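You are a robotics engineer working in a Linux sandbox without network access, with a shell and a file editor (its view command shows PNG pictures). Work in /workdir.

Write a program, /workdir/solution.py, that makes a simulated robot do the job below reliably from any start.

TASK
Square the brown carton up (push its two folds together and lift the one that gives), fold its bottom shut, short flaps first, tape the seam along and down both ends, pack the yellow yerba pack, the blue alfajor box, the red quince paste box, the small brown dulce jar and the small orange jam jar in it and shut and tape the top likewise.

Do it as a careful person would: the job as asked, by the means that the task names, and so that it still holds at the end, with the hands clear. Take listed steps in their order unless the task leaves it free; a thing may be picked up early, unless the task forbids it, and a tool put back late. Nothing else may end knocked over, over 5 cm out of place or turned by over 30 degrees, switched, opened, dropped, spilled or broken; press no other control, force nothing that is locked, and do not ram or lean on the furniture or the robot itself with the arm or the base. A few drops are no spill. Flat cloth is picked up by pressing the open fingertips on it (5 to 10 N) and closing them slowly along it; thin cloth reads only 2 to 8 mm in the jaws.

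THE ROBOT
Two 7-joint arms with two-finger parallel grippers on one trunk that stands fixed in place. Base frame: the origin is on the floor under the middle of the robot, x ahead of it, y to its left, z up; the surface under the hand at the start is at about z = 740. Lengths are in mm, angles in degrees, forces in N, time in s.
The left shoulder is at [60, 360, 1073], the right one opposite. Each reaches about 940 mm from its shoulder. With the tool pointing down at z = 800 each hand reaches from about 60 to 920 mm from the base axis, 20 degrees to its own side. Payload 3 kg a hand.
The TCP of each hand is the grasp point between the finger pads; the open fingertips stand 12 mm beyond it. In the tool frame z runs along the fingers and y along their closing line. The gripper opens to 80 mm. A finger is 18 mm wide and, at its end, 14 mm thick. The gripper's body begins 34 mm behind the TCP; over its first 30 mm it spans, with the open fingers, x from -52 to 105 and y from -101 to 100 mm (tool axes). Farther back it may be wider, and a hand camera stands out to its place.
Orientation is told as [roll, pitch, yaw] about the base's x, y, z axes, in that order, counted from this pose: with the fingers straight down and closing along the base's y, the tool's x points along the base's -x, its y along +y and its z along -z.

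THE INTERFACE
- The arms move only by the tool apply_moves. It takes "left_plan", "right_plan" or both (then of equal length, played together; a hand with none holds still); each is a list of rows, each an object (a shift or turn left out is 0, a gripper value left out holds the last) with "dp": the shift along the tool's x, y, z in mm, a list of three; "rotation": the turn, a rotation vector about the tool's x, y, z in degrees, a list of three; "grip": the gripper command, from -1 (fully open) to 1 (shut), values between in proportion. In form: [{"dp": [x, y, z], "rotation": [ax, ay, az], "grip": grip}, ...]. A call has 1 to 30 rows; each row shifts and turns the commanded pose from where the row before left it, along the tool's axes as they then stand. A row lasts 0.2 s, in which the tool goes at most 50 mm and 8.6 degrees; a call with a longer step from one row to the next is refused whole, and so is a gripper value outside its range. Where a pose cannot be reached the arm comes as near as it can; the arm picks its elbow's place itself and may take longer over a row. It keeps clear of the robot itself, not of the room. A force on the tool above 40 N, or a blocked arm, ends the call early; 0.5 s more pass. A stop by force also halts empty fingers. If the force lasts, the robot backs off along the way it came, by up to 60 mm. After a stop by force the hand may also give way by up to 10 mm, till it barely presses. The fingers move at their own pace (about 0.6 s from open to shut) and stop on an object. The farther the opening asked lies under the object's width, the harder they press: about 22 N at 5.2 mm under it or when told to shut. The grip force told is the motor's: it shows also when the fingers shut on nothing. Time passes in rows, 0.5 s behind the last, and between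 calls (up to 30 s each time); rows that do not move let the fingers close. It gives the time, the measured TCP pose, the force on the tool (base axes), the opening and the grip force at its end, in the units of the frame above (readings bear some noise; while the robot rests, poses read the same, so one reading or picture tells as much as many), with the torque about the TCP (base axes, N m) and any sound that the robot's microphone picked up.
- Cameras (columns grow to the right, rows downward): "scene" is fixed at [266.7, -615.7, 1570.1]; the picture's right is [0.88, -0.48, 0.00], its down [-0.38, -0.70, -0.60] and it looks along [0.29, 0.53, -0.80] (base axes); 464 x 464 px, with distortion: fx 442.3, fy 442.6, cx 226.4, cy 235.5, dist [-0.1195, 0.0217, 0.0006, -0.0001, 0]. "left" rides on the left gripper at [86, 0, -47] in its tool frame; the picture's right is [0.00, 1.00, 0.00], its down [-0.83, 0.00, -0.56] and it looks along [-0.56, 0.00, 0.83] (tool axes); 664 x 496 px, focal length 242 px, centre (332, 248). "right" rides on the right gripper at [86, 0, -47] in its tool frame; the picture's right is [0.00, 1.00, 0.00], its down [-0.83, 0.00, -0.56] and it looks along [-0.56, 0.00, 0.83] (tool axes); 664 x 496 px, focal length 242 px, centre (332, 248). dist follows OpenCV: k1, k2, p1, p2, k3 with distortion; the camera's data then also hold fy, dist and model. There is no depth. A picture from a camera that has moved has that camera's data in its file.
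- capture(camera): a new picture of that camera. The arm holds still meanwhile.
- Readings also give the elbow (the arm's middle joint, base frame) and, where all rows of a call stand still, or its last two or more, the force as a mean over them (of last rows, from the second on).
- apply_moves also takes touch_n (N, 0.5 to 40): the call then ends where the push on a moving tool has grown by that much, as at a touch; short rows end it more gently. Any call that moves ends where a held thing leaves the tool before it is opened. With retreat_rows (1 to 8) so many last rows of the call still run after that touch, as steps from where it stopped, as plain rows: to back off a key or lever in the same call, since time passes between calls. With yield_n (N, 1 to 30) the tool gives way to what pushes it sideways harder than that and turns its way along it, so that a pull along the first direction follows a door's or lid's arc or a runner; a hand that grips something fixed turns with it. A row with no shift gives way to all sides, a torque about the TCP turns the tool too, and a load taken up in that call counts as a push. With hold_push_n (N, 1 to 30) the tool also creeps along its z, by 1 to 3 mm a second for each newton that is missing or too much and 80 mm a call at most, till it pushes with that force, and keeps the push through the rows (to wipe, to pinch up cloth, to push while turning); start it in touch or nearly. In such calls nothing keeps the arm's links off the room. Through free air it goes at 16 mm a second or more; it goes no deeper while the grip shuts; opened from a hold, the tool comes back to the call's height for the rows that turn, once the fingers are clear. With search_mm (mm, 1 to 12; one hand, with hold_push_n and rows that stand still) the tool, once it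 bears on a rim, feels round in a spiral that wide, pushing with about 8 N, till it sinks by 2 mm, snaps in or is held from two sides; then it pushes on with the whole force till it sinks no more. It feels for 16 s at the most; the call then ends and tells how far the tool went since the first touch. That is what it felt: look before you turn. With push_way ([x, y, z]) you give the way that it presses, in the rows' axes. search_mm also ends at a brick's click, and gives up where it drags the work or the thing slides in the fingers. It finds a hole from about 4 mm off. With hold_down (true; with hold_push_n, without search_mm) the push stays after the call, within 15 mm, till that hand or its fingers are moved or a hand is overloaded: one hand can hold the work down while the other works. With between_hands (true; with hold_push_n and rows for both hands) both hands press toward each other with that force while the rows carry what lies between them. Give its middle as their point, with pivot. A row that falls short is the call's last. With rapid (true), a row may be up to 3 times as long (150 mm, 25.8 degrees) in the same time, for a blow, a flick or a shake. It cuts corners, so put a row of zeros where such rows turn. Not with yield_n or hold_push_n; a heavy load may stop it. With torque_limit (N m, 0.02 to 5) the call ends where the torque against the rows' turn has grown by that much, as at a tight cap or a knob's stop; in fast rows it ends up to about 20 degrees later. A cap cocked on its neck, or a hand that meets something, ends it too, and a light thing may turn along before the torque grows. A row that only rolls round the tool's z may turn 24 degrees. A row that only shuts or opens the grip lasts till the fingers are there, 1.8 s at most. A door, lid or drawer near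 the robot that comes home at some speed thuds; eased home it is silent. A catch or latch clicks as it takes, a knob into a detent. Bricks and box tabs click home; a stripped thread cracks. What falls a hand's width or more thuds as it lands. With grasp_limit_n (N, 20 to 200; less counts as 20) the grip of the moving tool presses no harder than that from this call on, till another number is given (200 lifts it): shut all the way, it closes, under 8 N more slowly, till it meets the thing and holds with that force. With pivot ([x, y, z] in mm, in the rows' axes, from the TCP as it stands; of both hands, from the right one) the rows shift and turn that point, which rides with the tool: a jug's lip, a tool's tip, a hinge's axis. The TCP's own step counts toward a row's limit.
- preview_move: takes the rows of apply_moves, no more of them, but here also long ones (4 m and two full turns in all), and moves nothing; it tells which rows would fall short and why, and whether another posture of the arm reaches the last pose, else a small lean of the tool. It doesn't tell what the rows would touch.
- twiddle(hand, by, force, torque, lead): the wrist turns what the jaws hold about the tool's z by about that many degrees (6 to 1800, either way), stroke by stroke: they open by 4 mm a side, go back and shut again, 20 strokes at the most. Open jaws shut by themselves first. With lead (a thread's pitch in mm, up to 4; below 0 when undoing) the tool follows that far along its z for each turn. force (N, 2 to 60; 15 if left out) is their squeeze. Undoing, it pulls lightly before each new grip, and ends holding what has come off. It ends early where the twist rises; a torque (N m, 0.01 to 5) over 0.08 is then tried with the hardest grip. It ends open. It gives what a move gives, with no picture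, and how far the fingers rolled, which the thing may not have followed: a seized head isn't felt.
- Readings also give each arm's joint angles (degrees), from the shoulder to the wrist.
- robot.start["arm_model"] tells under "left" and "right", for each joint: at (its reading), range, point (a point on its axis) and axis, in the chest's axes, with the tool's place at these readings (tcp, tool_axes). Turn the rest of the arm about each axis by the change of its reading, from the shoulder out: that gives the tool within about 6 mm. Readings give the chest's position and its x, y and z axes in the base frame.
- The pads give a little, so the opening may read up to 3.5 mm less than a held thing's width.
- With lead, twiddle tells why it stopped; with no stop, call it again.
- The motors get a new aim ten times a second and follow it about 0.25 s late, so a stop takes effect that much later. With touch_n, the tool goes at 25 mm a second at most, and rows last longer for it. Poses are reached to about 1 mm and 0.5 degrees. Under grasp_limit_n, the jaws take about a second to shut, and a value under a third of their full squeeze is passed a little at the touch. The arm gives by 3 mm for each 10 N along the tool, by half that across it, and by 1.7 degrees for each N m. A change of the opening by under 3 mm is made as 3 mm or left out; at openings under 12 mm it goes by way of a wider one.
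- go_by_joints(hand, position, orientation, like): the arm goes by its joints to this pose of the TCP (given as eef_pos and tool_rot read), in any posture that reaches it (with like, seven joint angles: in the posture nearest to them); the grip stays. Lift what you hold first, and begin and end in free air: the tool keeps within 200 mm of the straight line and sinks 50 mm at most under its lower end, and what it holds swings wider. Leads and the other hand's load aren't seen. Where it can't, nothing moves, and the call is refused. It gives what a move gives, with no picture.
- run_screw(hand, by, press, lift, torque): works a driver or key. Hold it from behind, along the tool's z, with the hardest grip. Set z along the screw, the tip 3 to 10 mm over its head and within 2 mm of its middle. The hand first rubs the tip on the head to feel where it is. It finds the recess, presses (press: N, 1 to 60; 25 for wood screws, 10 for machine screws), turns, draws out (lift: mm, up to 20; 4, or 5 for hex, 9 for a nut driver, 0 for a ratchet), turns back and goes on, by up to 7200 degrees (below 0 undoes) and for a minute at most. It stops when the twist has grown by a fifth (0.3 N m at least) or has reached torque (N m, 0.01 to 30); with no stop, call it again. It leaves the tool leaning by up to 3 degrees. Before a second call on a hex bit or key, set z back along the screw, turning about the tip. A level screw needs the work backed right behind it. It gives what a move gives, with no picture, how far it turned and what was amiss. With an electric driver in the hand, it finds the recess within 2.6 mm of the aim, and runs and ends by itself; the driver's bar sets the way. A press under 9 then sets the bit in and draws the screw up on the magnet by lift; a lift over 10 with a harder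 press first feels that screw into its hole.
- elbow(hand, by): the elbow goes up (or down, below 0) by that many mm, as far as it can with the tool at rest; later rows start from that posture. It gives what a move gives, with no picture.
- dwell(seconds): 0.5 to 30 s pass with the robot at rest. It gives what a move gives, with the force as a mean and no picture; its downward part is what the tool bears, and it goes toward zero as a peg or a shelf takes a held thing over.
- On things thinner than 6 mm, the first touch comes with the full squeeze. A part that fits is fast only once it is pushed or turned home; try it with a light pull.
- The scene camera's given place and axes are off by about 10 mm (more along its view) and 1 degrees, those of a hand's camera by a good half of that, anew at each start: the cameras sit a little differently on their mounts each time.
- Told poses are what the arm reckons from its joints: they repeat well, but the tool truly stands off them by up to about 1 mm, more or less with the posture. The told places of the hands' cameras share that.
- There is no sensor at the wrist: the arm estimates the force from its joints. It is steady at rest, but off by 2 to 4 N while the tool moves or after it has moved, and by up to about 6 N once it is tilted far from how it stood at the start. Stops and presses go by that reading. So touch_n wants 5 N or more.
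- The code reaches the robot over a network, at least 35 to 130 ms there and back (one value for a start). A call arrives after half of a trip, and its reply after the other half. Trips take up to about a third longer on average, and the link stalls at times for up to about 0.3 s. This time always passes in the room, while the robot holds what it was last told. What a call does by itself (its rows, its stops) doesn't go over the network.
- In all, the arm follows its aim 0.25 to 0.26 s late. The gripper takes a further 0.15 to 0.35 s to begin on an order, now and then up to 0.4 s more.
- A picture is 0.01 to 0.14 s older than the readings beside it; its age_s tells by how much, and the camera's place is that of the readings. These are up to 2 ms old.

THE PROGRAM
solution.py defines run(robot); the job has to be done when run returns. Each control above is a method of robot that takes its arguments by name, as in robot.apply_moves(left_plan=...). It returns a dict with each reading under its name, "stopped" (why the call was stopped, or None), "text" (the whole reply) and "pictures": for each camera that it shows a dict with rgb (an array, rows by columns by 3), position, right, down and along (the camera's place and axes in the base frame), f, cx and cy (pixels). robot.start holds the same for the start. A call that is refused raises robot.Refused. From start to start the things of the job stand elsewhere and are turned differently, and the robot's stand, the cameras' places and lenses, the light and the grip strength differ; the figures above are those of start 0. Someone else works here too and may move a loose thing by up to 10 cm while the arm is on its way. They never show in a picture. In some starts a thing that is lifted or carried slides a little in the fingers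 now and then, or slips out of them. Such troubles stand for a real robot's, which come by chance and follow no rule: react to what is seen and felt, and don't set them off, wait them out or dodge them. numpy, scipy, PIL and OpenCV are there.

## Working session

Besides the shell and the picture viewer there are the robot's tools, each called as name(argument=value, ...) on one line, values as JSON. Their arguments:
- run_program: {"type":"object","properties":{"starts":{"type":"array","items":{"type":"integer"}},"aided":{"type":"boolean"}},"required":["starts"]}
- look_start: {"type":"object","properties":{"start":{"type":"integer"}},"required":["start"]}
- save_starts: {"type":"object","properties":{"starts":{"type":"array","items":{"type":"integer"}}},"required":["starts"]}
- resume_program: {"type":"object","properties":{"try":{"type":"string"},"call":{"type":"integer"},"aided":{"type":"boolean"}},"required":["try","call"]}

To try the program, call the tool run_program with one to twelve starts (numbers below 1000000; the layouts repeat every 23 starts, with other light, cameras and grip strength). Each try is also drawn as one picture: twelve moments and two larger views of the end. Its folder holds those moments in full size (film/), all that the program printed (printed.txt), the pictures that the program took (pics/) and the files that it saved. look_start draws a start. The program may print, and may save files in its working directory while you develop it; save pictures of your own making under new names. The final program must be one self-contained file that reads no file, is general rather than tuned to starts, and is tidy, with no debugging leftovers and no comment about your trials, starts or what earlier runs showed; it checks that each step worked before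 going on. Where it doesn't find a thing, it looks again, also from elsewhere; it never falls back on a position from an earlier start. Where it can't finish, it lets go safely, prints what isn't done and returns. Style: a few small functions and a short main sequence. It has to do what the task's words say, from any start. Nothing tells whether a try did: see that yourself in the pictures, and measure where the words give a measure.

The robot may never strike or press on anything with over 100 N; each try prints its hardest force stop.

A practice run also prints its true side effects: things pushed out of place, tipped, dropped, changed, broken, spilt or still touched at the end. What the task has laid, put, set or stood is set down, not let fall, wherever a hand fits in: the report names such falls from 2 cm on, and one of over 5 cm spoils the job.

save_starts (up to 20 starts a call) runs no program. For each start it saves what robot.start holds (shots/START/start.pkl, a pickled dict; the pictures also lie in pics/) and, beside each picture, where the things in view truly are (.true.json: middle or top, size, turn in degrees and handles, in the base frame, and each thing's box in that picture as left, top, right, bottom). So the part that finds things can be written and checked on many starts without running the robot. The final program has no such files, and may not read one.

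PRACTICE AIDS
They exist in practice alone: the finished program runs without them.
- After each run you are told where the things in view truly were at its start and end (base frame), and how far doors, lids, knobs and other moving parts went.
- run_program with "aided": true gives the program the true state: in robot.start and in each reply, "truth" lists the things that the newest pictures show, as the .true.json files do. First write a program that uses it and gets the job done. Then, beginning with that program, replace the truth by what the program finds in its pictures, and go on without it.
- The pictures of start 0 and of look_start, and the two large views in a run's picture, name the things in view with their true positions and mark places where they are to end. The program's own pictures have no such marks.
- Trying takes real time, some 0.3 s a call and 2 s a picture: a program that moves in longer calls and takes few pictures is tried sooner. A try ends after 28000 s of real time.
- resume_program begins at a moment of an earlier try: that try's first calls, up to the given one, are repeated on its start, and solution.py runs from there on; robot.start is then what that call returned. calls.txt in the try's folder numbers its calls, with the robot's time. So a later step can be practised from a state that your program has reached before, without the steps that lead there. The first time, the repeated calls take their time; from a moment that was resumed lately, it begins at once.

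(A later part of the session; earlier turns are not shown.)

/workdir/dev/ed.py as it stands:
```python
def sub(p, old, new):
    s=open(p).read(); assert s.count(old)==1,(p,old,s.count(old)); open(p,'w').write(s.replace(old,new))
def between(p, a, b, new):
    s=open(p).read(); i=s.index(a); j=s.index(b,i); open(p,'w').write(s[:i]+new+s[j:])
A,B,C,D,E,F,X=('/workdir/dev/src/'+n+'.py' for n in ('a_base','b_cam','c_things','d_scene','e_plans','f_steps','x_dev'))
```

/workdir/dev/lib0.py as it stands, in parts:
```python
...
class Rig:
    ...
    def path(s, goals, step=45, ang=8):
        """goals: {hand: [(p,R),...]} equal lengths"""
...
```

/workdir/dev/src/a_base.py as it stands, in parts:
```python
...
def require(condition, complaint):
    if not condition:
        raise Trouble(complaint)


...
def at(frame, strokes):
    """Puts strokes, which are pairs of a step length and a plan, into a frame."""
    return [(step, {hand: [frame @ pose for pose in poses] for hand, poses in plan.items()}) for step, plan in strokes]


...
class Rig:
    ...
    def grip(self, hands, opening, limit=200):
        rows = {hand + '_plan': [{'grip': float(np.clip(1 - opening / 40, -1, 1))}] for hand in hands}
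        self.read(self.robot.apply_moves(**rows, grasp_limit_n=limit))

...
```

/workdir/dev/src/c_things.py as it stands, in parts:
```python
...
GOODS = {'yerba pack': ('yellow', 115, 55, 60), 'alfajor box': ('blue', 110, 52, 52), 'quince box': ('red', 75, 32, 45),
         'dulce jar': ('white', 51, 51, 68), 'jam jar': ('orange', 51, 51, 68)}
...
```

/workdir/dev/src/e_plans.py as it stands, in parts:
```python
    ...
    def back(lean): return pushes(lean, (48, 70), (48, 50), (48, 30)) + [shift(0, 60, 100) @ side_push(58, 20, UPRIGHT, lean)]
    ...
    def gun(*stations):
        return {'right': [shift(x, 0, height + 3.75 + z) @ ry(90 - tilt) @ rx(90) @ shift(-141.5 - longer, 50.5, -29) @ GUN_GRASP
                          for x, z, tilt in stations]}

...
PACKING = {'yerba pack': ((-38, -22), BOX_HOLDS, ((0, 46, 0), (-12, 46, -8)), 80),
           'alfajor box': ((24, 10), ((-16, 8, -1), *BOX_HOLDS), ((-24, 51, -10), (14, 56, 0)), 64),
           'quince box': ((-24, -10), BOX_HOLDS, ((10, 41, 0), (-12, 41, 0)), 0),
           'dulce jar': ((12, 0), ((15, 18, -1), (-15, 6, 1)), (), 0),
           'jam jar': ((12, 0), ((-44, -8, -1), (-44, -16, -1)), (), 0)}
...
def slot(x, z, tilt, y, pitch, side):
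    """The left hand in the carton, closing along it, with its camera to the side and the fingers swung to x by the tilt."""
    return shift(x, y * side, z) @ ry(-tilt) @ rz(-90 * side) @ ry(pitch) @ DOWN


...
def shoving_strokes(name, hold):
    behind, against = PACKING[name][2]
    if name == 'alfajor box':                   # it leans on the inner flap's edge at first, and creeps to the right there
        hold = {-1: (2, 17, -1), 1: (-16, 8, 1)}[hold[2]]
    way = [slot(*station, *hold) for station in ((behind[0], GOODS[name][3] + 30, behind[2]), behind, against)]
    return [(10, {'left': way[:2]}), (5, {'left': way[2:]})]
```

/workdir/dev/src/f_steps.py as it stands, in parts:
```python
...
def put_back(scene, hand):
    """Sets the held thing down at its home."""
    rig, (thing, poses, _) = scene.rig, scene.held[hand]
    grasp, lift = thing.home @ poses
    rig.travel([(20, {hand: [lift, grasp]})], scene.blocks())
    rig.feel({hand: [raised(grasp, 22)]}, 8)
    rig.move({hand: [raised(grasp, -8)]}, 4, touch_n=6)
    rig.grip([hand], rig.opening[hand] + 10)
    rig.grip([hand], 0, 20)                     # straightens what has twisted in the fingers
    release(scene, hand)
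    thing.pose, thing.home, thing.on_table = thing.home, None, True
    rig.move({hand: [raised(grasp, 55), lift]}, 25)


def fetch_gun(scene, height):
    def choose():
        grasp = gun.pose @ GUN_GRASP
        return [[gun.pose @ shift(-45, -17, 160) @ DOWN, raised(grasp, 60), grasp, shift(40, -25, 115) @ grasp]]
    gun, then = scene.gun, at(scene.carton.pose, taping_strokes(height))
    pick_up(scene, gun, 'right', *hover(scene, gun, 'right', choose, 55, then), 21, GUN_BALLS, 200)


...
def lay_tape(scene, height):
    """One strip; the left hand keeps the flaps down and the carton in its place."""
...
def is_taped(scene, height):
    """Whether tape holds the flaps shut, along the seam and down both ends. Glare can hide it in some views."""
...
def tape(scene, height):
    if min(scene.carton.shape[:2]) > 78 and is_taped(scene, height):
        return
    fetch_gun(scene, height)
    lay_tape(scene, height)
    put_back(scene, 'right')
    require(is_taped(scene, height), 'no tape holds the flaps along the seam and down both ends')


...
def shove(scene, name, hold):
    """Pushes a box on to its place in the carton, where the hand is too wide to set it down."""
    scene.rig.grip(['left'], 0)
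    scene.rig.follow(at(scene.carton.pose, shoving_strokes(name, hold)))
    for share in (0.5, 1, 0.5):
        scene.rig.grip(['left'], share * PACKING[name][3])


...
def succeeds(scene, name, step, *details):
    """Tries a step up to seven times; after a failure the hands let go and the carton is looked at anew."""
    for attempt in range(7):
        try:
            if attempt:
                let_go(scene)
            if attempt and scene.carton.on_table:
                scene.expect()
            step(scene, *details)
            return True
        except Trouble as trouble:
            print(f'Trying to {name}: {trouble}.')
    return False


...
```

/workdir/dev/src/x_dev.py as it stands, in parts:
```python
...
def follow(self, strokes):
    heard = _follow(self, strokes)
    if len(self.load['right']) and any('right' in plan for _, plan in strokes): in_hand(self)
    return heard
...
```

```bash
cd /workdir/dev; python3 - <<'E'
import sys; sys.path.insert(0,'/workdir/dev')
from ed import *
sub(F,'''    scene.rig.grip(['left'], 0)
    scene.rig.follow(at(scene.carton.pose, shoving_strokes(name, hold)))
    for share in (0.5, 1, 0.5):
        scene.rig.grip(['left'], share * PACKING[name][3])
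''','''    for strokes in shoving_strokes(name, hold):
        scene.rig.grip(['left'], 0)
        scene.rig.follow(at(scene.carton.pose, strokes))
        for share in (0.5, 1, 0.5):
            scene.rig.grip(['left'], share * PACKING[name][3])
''')
sub(E,'''    behind, against = PACKING[name][2]
    if name == 'alfajor box':                   # it leans on the inner flap's edge at first, and creeps to the right there
        hold = {-1: (2, 17, -1), 1: (-16, 8, 1)}[hold[2]]
    way = [slot(*station, *hold) for station in ((behind[0], GOODS[name][3] + 30, behind[2]), behind, against)]
    return [(10, {'left': way[:2]}), (5, {'left': way[2:]})]
''','''    """The strokes of each push. The alfajor box may creep sideways on an inner flap's edge, so it gets two."""
    (behind, against), side = PACKING[name][2], hold[2]
    first, *others = [(2, 17, side), (-16, 8, side)][::-side] if name == 'alfajor box' else [hold]
    way = [slot(*station, *first) for station in ((behind[0], GOODS[name][3] + 30, behind[2]), behind, against)]
    return [[(10, {'left': way[:2]}), (5, {'left': way[2:]})], *([(8, {'left': [slot(*against, *lane)]})] for lane in others)]
''')
E
cat src/c_things.py; grep -H -B1 -A3 "left the tool" ../runs/0[789]*/log.txt | grep -E "RETRY" | cut -c1-110
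```

```text
# ---------------------------------------------------------------- the things, as convex parts above the table

GOODS = {'yerba pack': ('yellow', 115, 55, 60), 'alfajor box': ('blue', 110, 52, 52), 'quince box': ('red', 75, 32, 45),
         'dulce jar': ('white', 51, 51, 68), 'jam jar': ('orange', 51, 51, 68)}
TRAY_FLOOR = 5
BOTTOM_UP, UPRIGHT = 181, 101       # the height of the walls' upper edge


def tube_parts(angle):
    """The carton on a long wall, opened by the angle; y points to the fold that stays down, x to the top flaps."""
    def walls(half, inset):
        rise = shift(0, -160 * cos(angle), 160 * sin(angle))
        frames = ((shift(0, 120, 3.5) @ rx(180), 240), (shift(0, -120, 3.5) @ rx(180 - angle), 160),
                  (rise @ shift(0, -120, 3.5), 240), (rise @ shift(0, 120, 3.5) @ rx(-angle), 160))
        return np.vstack([apply(frame, box((-half, half), (inset, length - inset), (0, 3.5))) for frame, length in frames])
    return [walls(130.5, 3), walls(50.5, 0)]


def standing(height):
    """The standing carton, x along it, by how far its upper flaps are folded in: left, right, far and near."""
    def ring(long, short, zs):
        return np.vstack([box((-long, long), (-83.3, 83.3), zs), box((-123, 123), (-short, short), zs)])

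    def parts(*angles):
        hinges = ((0, 81.75, 117.5, 0.5), (180, 81.75, 117.5, 0.5), (-90, 122, 77, -3), (90, 122, 77, -3))
        return [np.vstack([ring(119.5, 80, (height - UPRIGHT, height)), ring(113, 76, [0])])] + [
            apply(rz(yaw) @ shift(0, out, height + up) @ rx(angle), box((-half, half), (-1.75, 1.75), (0, 81)))
            for (yaw, out, half, up), angle in zip(hinges, angles)]
    return parts


class Thing:
    """Something on the table: its colour, the parts that have it, the boxes to keep clear of, and its last known place."""

    def __init__(self, name, colour, model, boxes=None, shape=(), turn=90):
        self.name, self.colour, self.model, self.fixed, self.shape, self.turn = name, colour, model, boxes, shape, turn
        self.pose, self.on_table = None, False
        self.home = None                            # from where it was taken, until it is put back

    def boxes(self):
        corners = np.vstack(self.model(*self.shape))
        local = self.fixed or [(np.eye(4), *zip(corners.min(0), corners.max(0)))]
        return [(self.pose @ frame, *spans) for frame, *spans in local]

    def middle(self):
        return np.mean([apply(frame, box(*spans)) for frame, *spans in self.boxes()], (0, 1))


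def good(name):
    colour, length, width, height = GOODS[name]
    top, half = TRAY_FLOOR + height, np.array([[-length, length], [-width, width]]) / 2
    if length > width:
        shown, boxes = box(*half - [-0.7, 0.7], (TRAY_FLOOR + 1, top - 1)), [(np.eye(4), *half, (0, top))]
    else:
        shown = drum(0, 0, width / 2 - 1, (top - (4 if colour == 'white' else 28), top - 2.5))
        boxes = [(rz(yaw), half[0], 0.42 * half[1], (0, top)) for yaw in range(0, 180, 45)]
    return Thing(name, colour, lambda: [shown], boxes, turn=90 * (length > width))


def inventory():
    return [Thing('carton', 'card', tube_parts, shape=(2,), turn=50),
            Thing('leaflet', 'white', lambda: [apply(ry(36), box((0, 2), (-210, 210), (0, 328)))],
                  [(ry(36), (0, 60), (-210, 210), (0, 328))], turn=20),
            Thing('tape gun', 'red', lambda: [box((-152, -23.8), (-27, -7), (16, 44)), drum(36.3, 9.3, 38, (53.4, 53.9))],
                  [(np.eye(4), (-153, -20), (-30, -4), (0, 45)), (np.eye(4), (-19, 89), (-45, 63), (0, 58)),
                   (np.eye(4), (80, 153), (-63, 10), (0, 58))]),
            *map(good, GOODS),
            Thing('tray', 'green', lambda: [np.vstack([drum(x, y, 15, (0, 12)) for x in (-85, 85) for y in (-135, 135)])])]
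../runs/072_start13/log.txt:RETRY 370 stopped in row 6 (left hand): the held thing left the tool; the commande
../runs/074_start0/log.txt:RETRY 676 stopped in row 6 (right hand): the held thing left the tool; the commande
../runs/074_start1/log.txt:RETRY 651 stopped in row 6 (right hand): the held thing left the tool; the commande
../runs/074_start14/log.txt:RETRY 268 stopped in row 5 (right hand): the held thing left the tool; the command
../runs/076_start14/log.txt:RETRY 586 stopped (right hand): the held thing left the tool; the commanded pose i
../runs/078_start10/log.txt:RETRY 209 stopped in row 7 (right hand): the held thing left the tool; the command
../runs/079_start25/log.txt:RETRY 405 stopped in row 6 (left hand): the held thing left the tool; the commande
../runs/079_start25/log.txt:RETRY 485 stopped in row 4 (left hand): the held thing left the tool; the commande
../runs/079_start35/log.txt:RETRY 624 stopped in row 5 (right hand): the held thing left the tool; the command
../runs/082_start43/log.txt:RETRY 405 stopped in row 4 (left hand): the held thing left the tool; the commande
../runs/082_start59/log.txt:RETRY 189 stopped in row 16 (right hand): the held thing left the tool; the comman
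../runs/084_start28/log.txt:RETRY 442 stopped in row 5 (left hand): the held thing left the tool; the commande
../runs/084_start64/log.txt:RETRY 652 stopped in row 5 (right hand): the held thing left the tool; the command
../runs/088_start46/log.txt:RETRY 380 stopped in row 5 (left hand): the held thing left the tool; the commande
../runs/088_start56/log.txt:RETRY 974 stopped in row 5 (right hand): the held thing left the tool; the command
../runs/090_start53/log.txt:RETRY 733 stopped (right hand): the held thing left the tool; the commanded pose i
../runs/090_start55/log.txt:RETRY 468 stopped in row 6 (left hand): the held thing left the tool; the commande
../runs/090_start82/log.txt:RETRY 492 stopped in row 5 (left hand): the held thing left the tool; the commande
../runs/093_start60/log.txt:RETRY 409 stopped in row 5 (left hand): the held thing left the tool; the commande
```

```bash
cd /workdir/runs; for s in 088_start59 088_start82; do echo == $s; n=$(grep -n "RETRY.*left the tool" $s/log.txt | head -1 | cut -d: -f1); sed -n "$((n-9)),$((n+2))p" $s/log.txt | cut -c1-170; grep -E "^F .*tape gun|RETRY|FAILED" $s/log.txt | cut -c1-150 | head -12; done
```

```text
== 088_start59
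== 088_start82
F 50 tape gun [ 636. -630.   -1.]  [0.9] err [0.3 0.5] -0.3 age19 
F 185 tape gun [ 637. -629.   -0.]  [0.86] err [-0.9  0.1] -0.5 
RETRY 452 stopped in row 22 (left hand): the force on the tool changed by as much as was asked; the commanded pose now lies on the row's line, as far 
F 584 tape gun [ 637. -630.   -0.]  [0.85] err [-0.5 -0.3] 0.1 
RETRY 588 a place is out of reach
RETRY 601 a place is out of reach
F 679 tape gun [ 637. -630.   -0.]  [0.0, 0.17, 0.09, 0.21, 0.0, 0.14, 0.28, 0.13] err [-46.4 -98.4] -88.9 age20 
RETRY 679 the tape gun is not to be found
F 760 tape gun [ 637. -630.   -0.]  [0.0, 0.16, 0.04, 0.22, 0.0, 0.13, 0.19, 0.14] err [-46.4 -98.4] -88.9 age20 
RETRY 760 the tape gun is not to be found
F 841 tape gun [ 637. -630.   -0.]  [0.0, 0.14, 0.09, 0.22, 0.05, 0.15, 0.14, 0.13] err [-46.4 -98.4] -88.9 age20 
RETRY 841 the tape gun is not to be foundgrep: 088_start59/log.txt: No such file or directory
sed: invalid option -- '9'
Usage: sed [OPTION]... {script-only-if-no-other-script} [input-file]...

  -n, --quiet, --silent
                 suppress automatic printing of pattern space
      --debug
                 annotate program execution
  -e script, --expression=script
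                 add the script to the commands to be executed
  -f script-file, --file=script-file
                 add the contents of script-file to the commands to be executed
  --follow-symlinks
                 follow symlinks when processing in place
  -i[SUFFIX], --in-place[=SUFFIX]
                 edit files in place (makes backup if SUFFIX supplied)
  -l N, --line-length=N
                 specify the desired line-wrap length for the 'l' command
  --posix
                 disable all GNU extensions.
  -E, -r, --regexp-extended
                 use extended regular expressions in the script
                 (for portability use POSIX -E).
  -s, --separate
                 consider files as separate rather than as a single,
                 continuous long stream.
      --sandbox
                 operate in sandbox mode (disable e/r/w commands).
  -u, --unbuffered
                 load minimal amounts of data from the input files and flush
                 the output buffers more often
  -z, --null-data
                 separate lines by NUL characters
      --help     display this help and exit
      --version  output version information and exit

If no -e, --expression, -f, or --file option is given, then the first
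non-option argument is taken as the sed script to interpret.  All
remaining arguments are names of input files; if no input files are
specified, then the standard input is read.

GNU sed home page: <https://www.gnu.org/software/sed/>.
General help using GNU software: <https://www.gnu.org/gethelp/>.
grep: 088_start59/log.txt: No such file or directory
sed: invalid option -- '9'
Usage: sed [OPTION]... {script-only-if-no-other-script} [input-file]...

  -n, --quiet, --silent
                 suppress automatic printing of pattern space
      --debug
                 annotate program execution
  -e script, --expression=script
                 add the script to the commands to be executed
  -f script-file, --file=script-file
                 add the contents of script-file to the commands to be executed
  --follow-symlinks
                 follow symlinks when processing in place
  -i[SUFFIX], --in-place[=SUFFIX]
                 edit files in place (makes backup if SUFFIX supplied)
  -l N, --line-length=N
                 specify the desired line-wrap length for the 'l' command
  --posix
                 disable all GNU extensions.
  -E, -r, --regexp-extended
                 use extended regular expressions in the script
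                 (for portability use POSIX -E).
  -s, --separate
                 consider files as separate rather than as a single,
                 continuous long stream.
      --sandbox
                 operate in sandbox mode (disable e/r/w commands).
  -u, --unbuffered
                 load minimal amounts of data from the input files and flush
                 the output buffers more often
  -z, --null-data
                 separate lines by NUL characters
      --help     display this help and exit
      --version  output version information and exit

If no -e, --expression, -f, or --file option is given, then the first
non-option argument is taken as the sed script to interpret.  All
remaining arguments are names of input files; if no input files are
specified, then the standard input is read.

GNU sed home page: <https://www.gnu.org/software/sed/>.
General help using GNU software: <https://www.gnu.org/gethelp/>.
```

```bash
cd /workdir/runs; sed -n '/^F 584/,/^F 679/p' 088_start82/log.txt | cut -c1-150 | head -48; for s in 082_start59 076_start14 090_start53; do echo == $s; grep -A12 "RETRY.*left the tool" $s/log.txt | cut -c1-130 | head -3;  grep -B5 "RETRY.*left the tool" $s/log.txt | cut -c1-130; grep -E "^F .*tape gun|FAILED" $s/log.txt | cut -c1-150 | head -6; done
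```

```text
F 584 tape gun [ 637. -630.   -0.]  [0.85] err [-0.5 -0.3] 0.1 
  585 apply [-32,38,6,120,36,7,-62] r [-1,2,0] [2,2,2] 80.0 55.0 
  586 apply [-31,38,6,120,36,8,-62] r [-1,2,0] [0,0,2] 80.0 22.0 
  587 apply [-25,28,-3,115,27,23,-51] r [-1,2,0] [0,1,-7] 80.0 22.0 
  588 apply [18,29,10,81,11,69,-88] l [-1,2,0] [0,1,-6] 80.0 22.0 
RETRY 588 a place is out of reach
  589 dwell  [-1,2,0] [0,1,-6] 80.0 22.0 
  590 apply [18,29,10,81,11,69,-88] l [-1,2,0] [0,1,-6] 80.0 22.0 
  591 apply [17,29,10,79,11,72,-87] l [0,0,0] [0,1,-6] 80.0 22.0 
  592 apply [17,29,10,79,11,72,-87] l [0,0,1] [0,1,-6] 80.0 22.0 
  593 apply [-22,13,-8,111,17,40,-42] r [-1,0,1] [1,1,-6] 80.0 22.0 
  594 apply [-24,21,-6,115,22,29,-47] r [-1,0,1] [1,0,0] 80.0 0.0 stopped in row 5 (right hand): the held thing left the tool; the commanded pose is n
TROUBLE ['stopped in row 5 (right hand): the held thing left the tool; the commanded pose is now the measured one'] [ 17.  29.  10.  79.  11.  72. -87
  595 apply [17,29,10,79,11,72,-87] l [-2,1,0] [0,1,0] 80.0 0.0 
  596 apply [-16,-14,4,137,19,56,-92] r [0,2,0] [1,1,0] 80.0 0.0 
  597 go_by left [-1,2,0] [1,1,0] 80.0 0.0 
  598 apply [18,29,10,82,11,69,-88] l [-1,2,0] [1,1,0] 80.0 0.0 
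F 600 carton [ 601. -196.   27.] [43. 52. 82. 83.] [0.8] err [ 2.  -0.4] 0.3 Bb90 Bf90 Bl90 Br90 Tb51 Tf42 Tl89 Tr89 w88
  601 apply [18,29,10,82,11,69,-88] l [-1,2,0] [1,1,0] 80.0 0.0 
RETRY 601 a place is out of reach
  602 dwell  [-1,2,0] [1,1,0] 80.0 0.0 
  603 apply [18,29,10,82,11,69,-88] l [-1,2,0] [1,1,-1] 80.0 0.0 
  604 apply [17,28,10,80,11,71,-88] l [-1,0,0] [0,1,0] 80.0 0.0 
  605 apply [-16,-14,4,137,19,56,-92] r [-1,0,0] [1,1,-1] 80.0 35.0 
  606 apply [-16,-14,4,137,19,56,-92] r [-1,0,0] [1,1,-1] 80.0 45.0 
  607 apply [-16,-16,4,136,19,60,-92] r [-1,0,0] [1,1,-1] 80.0 45.0 
  608 apply [17,28,10,80,11,71,-88] l [-1,0,0] [1,1,-1] 80.0 45.0 
  609 apply [-16,-16,4,136,19,60,-92] r [-1,0,0] [1,1,-1] 80.0 45.0 
  610 apply [17,28,10,80,11,71,-88] [-16,-16,4,136,19,60,-92] lr [-1,0,0] [1,1,-1] 80.0 80.0 
  611 go_by left [-1,2,0] [1,1,-2] 80.0 80.0 
  612 go_by right [-1,2,0] [1,0,0] 80.0 80.0 
  613 apply [17,29,10,81,11,69,-88] [-11,-14,0,137,18,56,-91] lr [-1,2,0] [1,0,0] 80.0 80.0 
F 615 carton [ 600. -197.   27.] [43. 51. 82. 84.] [0.78] err [ 2.8 -0.2] 0.4 Bb90 Bf90 Bl90 Br90 Tb51 Tf42 Tl89 Tr89 w88
  616 apply [-11,-14,0,137,18,56,-91] r [-1,2,0] [1,0,1] 80.0 55.0 
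  617 go_by right [-2,1,0] [1,1,1] 80.0 55.0 
  618 go_by right [0,2,0] [0,1,0] 80.0 55.0 
  619 apply [-14,23,-15,115,9,43,-34] r [0,2,0] [0,2,0] 80.0 55.0 
  621 apply [-14,23,-15,115,9,43,-34] r [0,2,0] [0,1,0] 80.0 80.0 
  622 go_by right [0,2,0] [1,1,-2] 80.0 80.0 
  623 apply [-23,14,-8,101,2,64,-61] r [0,2,0] [0,0,-1] 80.0 80.0 
  625 apply [-23,14,-8,101,2,64,-61] r [0,2,0] [0,0,-1] 80.0 80.0 
  626 go_by right [-1,1,0] [0,-1,0] 80.0 80.0 
  627 go_by right [-1,2,1] [1,1,0] 80.0 80.0 
  628 apply [-2,11,-24,108,5,63,2] r [-1,2,1] [1,1,0] 80.0 80.0 
  630 go_by left [0,0,0] [2,1,0] 80.0 80.0 
  631 go_by left [-1,1,-1] [1,2,-1] 80.0 80.0 
  632 go_by left [-1,1,1] [0,1,-1] 80.0 80.0 
  633 go_by right [-1,2,1] [2,1,-1] 80.0 80.0 
== 082_start59
RETRY 189 stopped in row 16 (right hand): the held thing left the tool; the commanded pose is now the measured one
  190 dwell  [2,-1,-1] [-1,0,2] 80.0 0.0 
  191 apply [18,24,10,89,12,66,-88] l [2,-1,-2] [-1,0,2] 80.0 0.0 
  186 apply [-57,42,23,121,-31,6,-10] r [3,0,1] [0,2,3] 80.0 22.1 
  187 apply [-67,34,38,115,-25,22,-15] r [2,-1,0] [-1,0,-4] 80.0 22.1 
  188 apply [18,24,10,89,12,66,-88] l [2,-1,0] [-1,0,-4] 80.0 22.1 
  189 apply [-34,52,44,52,22,113,64] r [2,-1,-2] [-1,0,1] 80.0 0.0 stopped in row 16 (right hand): the held thing left the tool; t
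TROUBLE ['stopped in row 16 (right hand): the held thing left the tool; the commanded pose is now the measured one'] [ 18.  24.  1
RETRY 189 stopped in row 16 (right hand): the held thing left the tool; the commanded pose is now the measured one
F 49 tape gun [ 636. -628.   -1.]  [0.9] err [-0.2 -0.6] -0.3 age19 
F 184 tape gun [ 636. -629.   -0.]  [0.94] err [-0.4 -0.2] -0.5 
F 273 tape gun [ 882. -274.  117.]  [0.0, 0.34, 0.0, 0.0, 0.0, 0.37, 0.0, 0.47] err [-14.7  69.4] -52.5 age20 
FAILED 
== 076_start14
RETRY 586 stopped (right hand): the held thing left the tool; the commanded pose is now the measured one
  587 dwell  [-1,0,-2] [3,0,2] 80.0 0.0 
  588 apply [55,46,-1,69,1,65,83] l [-1,0,-2] [3,0,2] 80.0 0.0 
  582 go_by left [0,1,-1] [2,0,-4] 80.0 22.1 
  583 go_by right [0,1,-1] [-2,0,-3] 80.0 22.1 
  584 go_by right [-1,0,-1] [1,0,-4] 80.0 22.1 
  585 go_by right [0,0,-1] [2,1,-4] 80.0 22.1 
  586 go_by right [-2,0,0] [4,2,1] 80.0 0.0 stopped (right hand): the held thing left the tool; the commanded pose is now the meas
RETRY 586 stopped (right hand): the held thing left the tool; the commanded pose is now the measured one
F 51 tape gun [ 551. -624.   20.]  [0.96] err [-0.8 -0.3] -0.7 age4 
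F 208 tape gun [ 550. -625.   20.]  [0.97] err [ 0.  -0.2] -0.5 
F 573 tape gun [ 550. -624.   20.]  [0.95] err [-0.1 -0.1] -0.8 
F 673 tape gun [ 550. -624.   20.]  [0.0, 0.3, 0.0, 0.29, 0.0, 0.0, 0.0, 0.0] err [502.4  11.4] -28.8 age73 
F 756 tape gun [ 550. -624.   20.]  [0.0, 0.25, 0.0, 0.32, 0.0, 0.17, 0.0, 0.0] err [502.4  11.4] -28.8 age156 
F 839 tape gun [ 550. -624.   20.]  [0.0, 0.26, 0.0, 0.33, 0.0, 0.17, 0.02, 0.0] err [502.4  11.4] -28.8 age239 
== 090_start53
RETRY 733 stopped (right hand): the held thing left the tool; the commanded pose is now the measured one
  734 dwell  [2,-1,0] [-1,-2,0] 79.8 0.0 
  735 apply [54,48,0,66,0,66,80] l [1,-2,0] [-1,-2,0] 79.8 0.0 
  729 go_by left [2,-2,1] [-1,-1,-5] 79.8 22.0 
  730 go_by left [2,1,0] [0,-1,-4] 79.8 22.0 
  731 go_by left [1,0,0] [1,0,-5] 79.8 22.0 
  732 go_by left [1,0,1] [0,0,-5] 79.8 22.0 
  733 go_by right [2,-2,0] [-1,-2,0] 79.8 0.0 stopped (right hand): the held thing left the tool; the commanded pose is now the me
RETRY 733 stopped (right hand): the held thing left the tool; the commanded pose is now the measured one
F 50 tape gun [ 670. -658.   22.]  [0.91] err [-0.2 -0.5] -0.2 age19 
F 305 tape gun [ 670. -659.   22.]  [0.92] err [-0.2 -0.1] -0.4 
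F 723 tape gun [ 670. -658.   23.]  [0.96] err [ 0.5 -0.8] 0.3 
F 757 tape gun [ 819. -535.  -16.]  [0.08, 0.94] err [0.3 1.1] -0.9 
F 762 tape gun [ 819. -534.  -17.]  [0.88] err [1.  0.1] -0.5 
```

```bash
cd /workdir/dev; cat src/b_cam.py; cat src/[a-f]*.py | awk '{n=length($0); if(n>120)a++; if(n>130)b++; if(n>140)c++} END{print a,b,c,NR}'
```

```text
# ---------------------------------------------------------------- pictures

TABLE = 740.0
UNSEEN = 0.4                        # the likeness given to what a picture does not show
# hue, saturation and least brightness, once the table's colour is balanced
COLOURS = {'card': (25, 39, 0.39, 1.1, 0.12), 'red': (-15, 14, 0.35, 1.1, 0.12),
           'orange': (16, 28, 0.55, 1.1, 0.38), 'yellow': (41, 75, 0.45, 1.1, 0.12), 'green': (72, 160, 0.1, 0.6, 0.08),
           'blue': (185, 240, 0.14, 1.1, 0.1), 'white': (-999, 999, -1, 0.225, 0.45), 'pale': (20, 90, -1, 0.6, 0.35),
           'shaded white': (-999, 999, -1, 0.33, 0.2), 'shaded orange': (10, 28, 0.72, 1.1, 0.2)}


def box(xs, ys, zs):
    return np.array([(x, y, z) for x in xs for y in ys for z in zs], float)


def drum(x, y, radius, zs):
    return np.array([(x + radius * cos(a), y + radius * sin(a), z) for a in range(0, 360, 15) for z in zs])


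def pick(image, spots, outside=UNSEEN):
    """The image's values at these pixel positions."""
    flat = spots.reshape(-1, 2).astype(np.float32)
    rows = np.resize(flat, (len(flat) // 1000 + 1, 1000, 2))
    values = cv2.remap(image, rows, None, cv2.INTER_LINEAR, borderValue=outside)
    return values.reshape(-1, *image.shape[2:])[:len(flat)].reshape(spots.shape[:-1] + image.shape[2:])


class Camera:
    """What is known about a hand camera: the error of its mount and its colour balance."""

    def __init__(self):
        self.mount, self.gain = np.eye(4), np.ones(3)


class View:
    """A picture from a hand camera."""

    def __init__(self, camera, picture):
        self.camera, self.rgb = camera, np.asarray(picture['rgb'], np.uint8)
        self.focal, self.centre = picture['f'], np.array([picture['cx'], picture['cy']]) - 0.5
        self.told = shift(*picture['position'])
        self.told[:3, :3] = np.column_stack([picture['right'], picture['down'], picture['along']])
        self.smooth = cv2.GaussianBlur(self.rgb.astype(np.float32) / 255, (0, 0), 0.8)
        self.robot = self.hidden = np.zeros(self.rgb.shape[:2], np.uint8)

    @property
    def pose(self):
        return self.told @ self.camera.mount

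    def project(self, points):
        pose = self.pose
        p = (points - pose[:3, 3]) @ pose[:3, :3]
        return self.centre + self.focal * p[..., :2] / np.maximum(p[..., 2:], 5)

    def cover(self, parts):
        """The pixels that these convex parts cover."""
        mask = np.zeros_like(self.hidden)
        for points in parts:
            cv2.fillConvexPoly(mask, cv2.convexHull((8 * self.project(points)).clip(-1e5, 1e5).astype(np.int32)), 1, shift=3)
        return mask

    def mask_robot(self, parts, spheres):
        self.robot = self.hidden = self.cover(parts)
        for (*centre, radius), depth in zip(spheres, apply(inv(self.pose), spheres[:, :3])[:, 2]):
            if depth > 1.2 * radius:
                size = self.focal * radius * norm(centre - self.pose[:3, 3]) / depth ** 2
                cv2.circle(self.robot, self.project(np.array(centre)).astype(int).tolist(), int(size), 1, -1)

    def likeness(self, colour):
        """How much each pixel has this colour, from 0 to 1."""
        hue, saturation, value = cv2.split(cv2.cvtColor(self.smooth * self.camera.gain.astype(np.float32), cv2.COLOR_RGB2HSV))
        hue, (h0, h1, s0, s1, v0) = wrap(hue - 120) + 120, COLOURS[colour]
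        margin = np.minimum.reduce([(hue - h0) / 4, (h1 - hue) / 4, (saturation - s0) / 0.06, (s1 - saturation) / 0.06,
                                    (value - v0) / 0.08])
        return np.where(self.hidden, UNSEEN, np.clip(0.5 + margin, 0, 1)).astype(np.float32)

    def features(self):
        keys, codes = cv2.SIFT_create(1500, contrastThreshold=0.015, enable_precise_upscale=True).detectAndCompute(
            cv2.cvtColor(self.rgb, cv2.COLOR_RGB2GRAY), 1 - self.hidden)
        spots = (np.array([k.pt for k in keys]) - self.centre) / self.focal
        return np.column_stack([spots, np.ones(len(spots))]), np.sqrt(codes / codes.sum(1, keepdims=True))


def ray_miss(a, rays_a, b, rays_b):
    """By how much (about pixels) the rays of two cameras miss each other."""
    between = inv(a) @ b
    essential = np.cross(between[:3, 3], between[:3, :3].T).T
    line_a, line_b = rays_b @ essential.T, rays_a @ essential
    return 240 * dot(rays_a, line_a) / np.hypot(norm(line_a[..., :2]), norm(line_b[..., :2]))


def calibrate(views, cameras):
    """Finds how the cameras really sit, from spots that the views share, and balances their colours on the table."""
    def residuals(x):
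        for camera, error in zip(cameras, x.reshape(-1, 6)):
            camera.mount = shift(*error[:3]) @ spin(error[3:] / 10)
        return np.concatenate([ray_miss(a.pose, p, b.pose, q) for a, p, b, q in matches] + [x / 15])

    found, x = [view.features() for view in views], np.zeros(6 * len(cameras))
    for gate, scale in ((14, 2), (4, 0.7), (1.5, 0.4)):
        matches = []
        for i, j in zip(*np.triu_indices(len(views), 1)):
            (p, codes_p), (q, codes_q) = found[i], found[j]
            unlike = np.sqrt(np.maximum(2 - 2 * codes_p @ codes_q.T, 0))
            unlike[np.abs(ray_miss(views[i].pose, p[:, None], views[j].pose, q[None])) > gate] = 2
            best, (first, second) = unlike.argmin(1), np.partition(unlike, 1, 1)[:, :2].T
            good = (first < 0.45) & (first < 0.75 * second) & (unlike.argmin(0)[best] == np.arange(len(p)))
            matches.append((views[i], p[good], views[j], q[best[good]]))
        x = least_squares(residuals, x, loss='cauchy', f_scale=scale).x
    residuals(x)
    top = box(range(300, 1000, 10), range(-750, 350, 10), [TABLE])
    for camera in cameras:
        rgb = np.vstack([pick(view.smooth, view.project(top), 0) for view in views if view.camera is camera])
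        rgb = rgb[(rgb.min(1) > 0.25) & (rgb.max(1) < 0.94)]
        tint = rgb / rgb[:, 1:2]
        camera.gain = [1.1, 1, 0.8] / np.median(tint[(np.abs(tint - [1.1, 1, 0.8]) < 0.1).all(1)], 0)


def search(views, maps, parts, starts):
    """The place (x, y, yaw) near one of the starts where the parts cover most of their colour, and their rims least."""
    def merit(places):
        turned = (points[:, 0] + 1j * points[:, 1]) * np.exp(1j * np.radians(places[..., 2:]))
        turned += places[..., :1] + 1j * places[..., 1:2]
        placed = np.stack(np.broadcast_arrays(turned.real, turned.imag, points[:, 2] + TABLE), -1)
        return sum(pick(likeness, view.project(placed)) for view, likeness in zip(views, maps)) @ weights

    rng, inner, outer = np.random.default_rng(0), [], []
    for points in parts:
        middle, (a, b) = points.mean(0), rng.choice(points, (2, 120 // len(parts)))
        inner += list(middle + 0.9 * (a + (b - a) * rng.random((len(a), 1)) - middle))
        upper = points[points[:, 2] >= middle[2]]
        outer += list(upper + 9 * unit((upper - middle) * [1, 1, 0]))
    points = np.array(inner + outer)
    weights = np.array([1 / len(inner)] * len(inner) + [-0.3 / len(outer)] * len(outer))
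    best = starts[np.argsort(-merit(starts))[:24]]
    for size in 0.7 ** np.arange(9):
        trials = best[:, None] + size * rng.normal(0, (25, 25, 15), (len(best), 24, 3)) * (np.arange(24) > 0)[:, None]
        best = trials[np.arange(len(best)), merit(trials).argmax(1)]
    return best[merit(best).argmax()]


def outline(view, likeness, parts, reach):
    """Spots along the parts' outline: their two corners, share and normal, and where the picture has that edge."""
    rows, first = [], 0
    for points in parts:
        uv = view.project(points)
        hull = cv2.convexHull(uv.astype(np.float32), returnPoints=False).ravel()
        for i, j in zip(hull, np.roll(hull, -1)):
            n = min(int(norm(uv[j] - uv[i]) / 5) + 1, 40)
            rows += [(first + i, first + j, (k + 0.5) / n) for k in range(n) if norm(uv[j] - uv[i]) > 0.5]
        first += len(points)
    (i, j), share, corners = np.array(rows)[:, :2].T.astype(int), np.array(rows)[:, 2:], np.vstack(parts)
    spots = view.project(corners[i] + (corners[j] - corners[i]) * share)
    normal = unit(view.project(corners[j]) - view.project(corners[i]))[:, ::-1] * [1, -1]
    steps = np.arange(-reach - 2, reach + 2.1, 0.25)
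    line = spots[:, None] + steps[:, None] * normal[:, None]
    free = (pick(view.cover(parts), spots + 3 * normal, 1) == 0) & (pick(view.hidden, line, 1).max(1) == 0)
    colour, rgb = pick(likeness, line), pick(view.smooth, line)
    drop = colour[:, :-16] - colour[:, 16:]
    best = (drop * norm(rgb[:, 11:-5] - rgb[:, 5:-11])).argmax(1)
    offset = np.where(drop[np.arange(len(best)), best] > 0.35, steps[best + 8], np.nan)
    return [a[free] for a in (i, j, share, normal, dot(spots, normal) + offset)]


def fit(views, maps, model, state):
    """Fits a model's place (x, y, yaw) and shape to its outline. Also gives the share of the outline that agrees."""
    def parts(x): return [apply(place(*x[:2], TABLE, x[2]), points) for points in model(*x[3:])]

    def misses(x):
        corners = np.vstack(parts(x))
        return np.concatenate([dot(view.project(corners[i] + (corners[j] - corners[i]) * share), normal) - edge
                               for view, (i, j, share, normal, edge) in zip(views, outlines)])

    for reach, scale in ((12, 3), (8, 1.5), (4, 0.8), (3, 0.6)):
        outlines, start = [outline(view, likeness, parts(state), reach) for view, likeness in zip(views, maps)], state
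        state = least_squares(lambda x: np.append(np.nan_to_num(misses(x)), (x - start) / 8), start, loss='cauchy', f_scale=scale).x
    return state, (np.abs(misses(state)) < 2).sum() / max(len(misses(state)), 30)


def unfold(views, maps, model, pose, shape):
    """The angles of a model's hinged parts at which it covers most of its colour."""
    def merit(angles):
        parts = [apply(pose, points) for points in model(*angles)]
        return sum((likeness[view.cover(parts) > 0] - 0.5).sum() for view, likeness in zip(views, maps))

    for k in range(len(shape)):
        trials = [np.array(shape) + change * np.eye(len(shape))[k] for change in range(-120, 121, 10)]
        shape = max(trials, key=lambda angles: merit(angles) - 3 * abs(angles[k] - shape[k]))
    return shape


def locate(views, colour, model, guess, shape, area=None, turn=90):
    """Finds a thing near the guessed pose or, given an area's (x, y), anywhere: pose, shape and how well it fits."""
    maps, parts, rng = [view.likeness(colour) for view in views], model(*shape), np.random.default_rng(0)
    if area is None:
        starts = [*guess[:2, 3], heading(guess)] + rng.normal(0, (20, 20, 8), (200, 3))
    else:
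        middle = np.vstack(parts).mean(0)
        chance = sum(pick(likeness, view.project(np.insert(area, 2, TABLE + middle[2], 1))) for view, likeness in zip(views, maps))
        yaws = heading(guess) + rng.uniform(-turn, turn, 2500)
        spots = rng.choice(area, 2500, p=chance.astype(float) ** 6 / (chance.astype(float) ** 6).sum())
        starts = np.column_stack([spots - np.outer(cos(yaws), middle[:2]) - np.outer(sin(yaws), [-middle[1], middle[0]]), yaws])
    trials = [search(views, maps, parts, starts)] + [[*guess[:2, 3], heading(guess)]] * (area is None)
    state, quality = max((fit(views, maps, model, np.append(trial, shape)) for trial in trials), key=lambda found: found[1])
    if len(shape) and quality < 0.8:
        shape = unfold(views, maps, model, place(*state[:2], TABLE, state[2]), state[3:])
        state, quality = max((state, quality), fit(views, maps, model, np.append(state[:3], shape)), key=lambda found: found[1])
    return place(*state[:2], TABLE, state[2]), wrap(state[3:]), quality
53 9  1555
```

```bash
cd /workdir/dev; python3 - <<'E'
import sys; sys.path.insert(0,'/workdir/dev')
from ed import *
sub(F,'''    rig, (thing, poses, _) = scene.rig, scene.held[hand]
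    grasp, lift = thing.home @ poses''','''    rig, (thing, poses, width) = scene.rig, scene.held[hand]
    grasp, lift = thing.home @ poses''')
sub(F,'''    rig.grip([hand], 0, 20)                     # straightens what has twisted in the fingers
''','''    rig.grip([hand], 0, 20)                     # straightens what has twisted in the fingers
    require(rig.opening[hand] > width - 6, f'the {thing.name} is not back in its place')
''')
sub(F,'''    if min(scene.carton.shape[:2]) > 78 and is_taped(scene, height):
        return
    fetch_gun(scene, height)
    lay_tape(scene, height)
    put_back(scene, 'right')
    require(is_taped(scene, height), 'no tape holds the flaps along the seam and down both ends')
''','''    """Tapes the upper flaps, unless an earlier attempt has done so, and puts the gun back."""
    if min(scene.carton.shape[:2]) <= 78 or not is_taped(scene, height):
        fetch_gun(scene, height)
        lay_tape(scene, height)
        put_back(scene, 'right')
        require(is_taped(scene, height), 'no tape holds the flaps along the seam and down both ends')
    elif scene.gun.home is not None:            # it has slipped out on its way back
        fetch_gun(scene, height)
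        put_back(scene, 'right')
''')
sub(F,'''        except Trouble as trouble:
            print(f'Trying''','''        except (Trouble, scene.rig.robot.Refused) as trouble:
            print(f'Trying''')
E
awk 'length($0)>120{print FILENAME":"FNR": "$0}' src/[a-f]*.py | sed 's/^src\///; s/_[a-z]*\.py//'
```

```text
a:159:     """How the arm follows poses from rows of joint angles: with the least joint motion, shying from the joints' ends."""
a:188:     squares = dot(centres, centres)[..., None] + dot(others, others)[..., None, :] - 2 * centres @ others.swapaxes(-1, -2)
a:232:     margins = [np.minimum(courses - LOW, HIGH - courses).min(2), courses[..., 3] - 35, 36 - 0.8 * jerk, (elbow - 1000) / 4,
a:302:             path = refine({hand: [self.aim[hand], *poses] for hand, poses in plan.items()}, step, np.clip(step / 4, 2, 7))
a:416:         there = [hand for hand in plan if hand in kept or self.load[hand] and self.go_straight(hand, strokes, blocks, work)]
b:61:             cv2.fillConvexPoly(mask, cv2.convexHull((8 * self.project(points)).clip(-1e5, 1e5).astype(np.int32)), 1, shift=3)
b:73:         hue, saturation, value = cv2.split(cv2.cvtColor(self.smooth * self.camera.gain.astype(np.float32), cv2.COLOR_RGB2HSV))
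b:178:         state = least_squares(lambda x: np.append(np.nan_to_num(misses(x)), (x - start) / 8), start, loss='cauchy', f_scale=scale).x
b:201:         chance = sum(pick(likeness, view.project(np.insert(area, 2, TABLE + middle[2], 1))) for view, likeness in zip(views, maps))
b:204:         starts = np.column_stack([spots - np.outer(cos(yaws), middle[:2]) - np.outer(sin(yaws), [-middle[1], middle[0]]), yaws])
b:206:     state, quality = max((fit(views, maps, model, np.append(trial, shape)) for trial in trials), key=lambda found: found[1])
b:209:         state, quality = max((state, quality), fit(views, maps, model, np.append(state[:3], shape)), key=lambda found: found[1])
c:17:         return np.vstack([apply(frame, box((-half, half), (inset, length - inset), (0, 3.5))) for frame, length in frames])
c:35:     """Something on the table: its colour, the parts that have it, the boxes to keep clear of, and its last known place."""
c:66:             Thing('tape gun', 'red', lambda: [box((-152, -23.8), (-27, -7), (16, 44)), drum(36.3, 9.3, 38, (53.4, 53.9))],
c:70:             Thing('tray', 'green', lambda: [np.vstack([drum(x, y, 15, (0, 12)) for x in (-85, 85) for y in (-135, 135)])])]
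d:8:             ((520, 100, 1180, -40, -10), (520, -400, 1180, 10, -12)), ((380, 180, 1130, -30, -10), (380, -330, 1130, 20, -10))]
d:76:             view.hidden = view.robot | view.cover([apply(frame, box(*spans)) for other in screens for frame, *spans in other.boxes()])
d:86:                 views = self.look_round() if thing.pose is None or attempt == 3 else self.watch(thing, hands, (0, 30, -30)[attempt])
d:100:         carton.pose, carton.model, carton.shape = (old if new is None else new for old, new in zip(before, (pose, model, shape)))
d:128:         """The best of the places (x, y, yaw) for tasks made in the carton's frame: clear of all things, and in reach."""
d:131:                 gaps = [least_gap(swept([blend(self.carton.pose, site, f)], slide), things) for f in np.linspace(0, 1, 9)]
e:7:     points = [a + (b - a) * f for corners in parts for a in corners[::2] for b in corners[1::2] for f in np.linspace(0, 1, 9)]
e:14:     return [(25, {'right': [raised(way[0], 90), raised(way[0], 12)]}), (2, {'right': way[:1]}), (10, {'right': way[1:]}),
e:38:     push = [(a, np.interp(a, (0, 2, 6, 15, 30, 60), (-1, -7, -8, -5, -3, 0))) for a in (0, 2, 6, 15, 30, 45, 60, 75, 85, 93)]
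e:50:         frames = [blend(start, end, f) @ shift(*apply(shift(0, 0, z) @ ry(turn * f), (0, 0, contact))) for f, z, _ in stations]
e:51:         return pair(frames, [shift(0, size[1] / 2 + gap + 9 * abs(sin(lean))) @ ry(roll + turn * f) @ rx(lean - 90) @ rz(90)
e:52:                              @ DOWN @ shift(0, 0, -12) for f, _, gap in stations for lean in [14 * cos(roll + turn * f)]])
e:73:         return {hand: [blend(start, end, f) @ rz(yaw) @ place(123.5 * diagonal, 83.5, BOTTOM_UP - 10 + up, 90 - 45 * diagonal)
e:74:                        @ place(gap - 31, 0, 0, camera + yaw) @ DOWN for f, gap, up in stations] for hand, yaw in zip(HANDS, (0, 180))}
e:82:     return [(20, {'left': [raised(way[0], 70), way[0]]}), (15, {'left': way[1:]}), (30, {'left': [raised(way[-1], 70)]})]
e:98:     return on_flap(121.5, UPRIGHT - 2, 70 + max(angle, 0) / 30, angle, -50) @ shift(0, -41 - angle / 15) @ ry(6) @ DOWN @ shift(8, 0, -11)
e:126:         return shift(0, 81.75, UPRIGHT + 2) @ rx(-angle) @ shift(0, -2, 58) @ rx(angle - 18) @ rz(-90) @ DOWN @ shift(-9, 0, -12)
e:148:     def back(lean): return pushes(lean, (48, 70), (48, 50), (48, 30)) + [shift(0, 60, 100) @ side_push(58, 20, UPRIGHT, lean)]
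e:152:             (12, {'left': [shift(0, 10, 50) @ held, shift(0, 80, 130) @ held, raised(left[0], 90)]}), (8, {'right': right[6:]}),
e:156: # the hand leans so that the handle lies against its camera; the roll's weight would turn the gun in the fingers otherwise
e:158: GUN_BALLS = np.array([(-138, -17, 29, 20), (-100, -17, 29, 20), (35, 9, 29, 60), (95, -20, 29, 42), (135, -42, 29, 36)], float)
e:168:         return {'right': [shift(x, 0, height + 3.75 + z) @ ry(90 - tilt) @ rx(90) @ shift(-141.5 - longer, 50.5, -29) @ GUN_GRASP
e:172:     return [*at(shift(-90, -150, 30), [(25, gun((150, 40, 0)))]), (25, hold((-80, 0, 100), (-80, 0, 70))), (8, hold((-80, 0, 7.75))),
e:178:             (5, gun((-124, 5, 62), (-140, 3, 65), (-138, -8, 65))), (6, gun((press - 122, -12, 65), (press - 114, -40, 65))),
e:179:             (4, gun((press - 113, -42, 45))), (10, gun((-165, -40, 42), (-175, 30, 42))), (20, hold((60, 0, 35), (40, 60, 100)))]
e:194:     """The left hand in the carton, closing along it, with its camera to the side and the fingers swung to x by the tilt."""
e:202:     return [(20, {'left': [slot(*station, 0, *hold) for station in [(0, 290), *entry]] + [slot(x, z + 14, tilt, *hold)]}),
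e:213:     return [[(10, {'left': way[:2]}), (5, {'left': way[2:]})], *([(8, {'left': [slot(*against, *lane)]})] for lane in others)]
f:22:     costs = 0.03 * norm((places - here) * [1, 1, 3]) + 8 * (np.arange(len(places)) > 0) + 0.1 * np.maximum(510 - places[:, 0], 0)
f:25:     return scene.choose_site(places, costs, [squaring_strokes(0), standing_up_strokes(tube, 80, tube @ rz(90))[:4]], room,
f:93:     require(all(edge_contrast(views, carton.pose, yaw) > 0.25 for yaw in (-90, 90)), 'a short bottom flap has not stayed down')
f:113:         grasps = [block(thing.pose, (-35, 35), (-108, 108), (0, 300)) for thing in scene.others() if thing.name in list(GOODS)[:3]]
f:146:     """Brings a hand over a thing and makes sure that it is still there. Returns the chosen poses: over it, at it, ..."""
f:211:                             if (apply(inv(pose), view.pose[:3, 3]) - line[0]) @ normal > 0], 0)) for line, normal in lines]
f:262:         strokes = easiest(scene, [shifting_strokes(carton.pose, site, diagonal, camera) for diagonal in (1, -1) for camera in (0, 180)])
f:293:     """The best way to take a good so that it can be packed: the hand's poses, the hold for the carton, and if it is easy."""
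f:304:                 found.append((min(inside, room, 20), abs(lean) / 2 + 1.5 * rank, poses, hold, room > 6 and abs(lean) <= 12))
```

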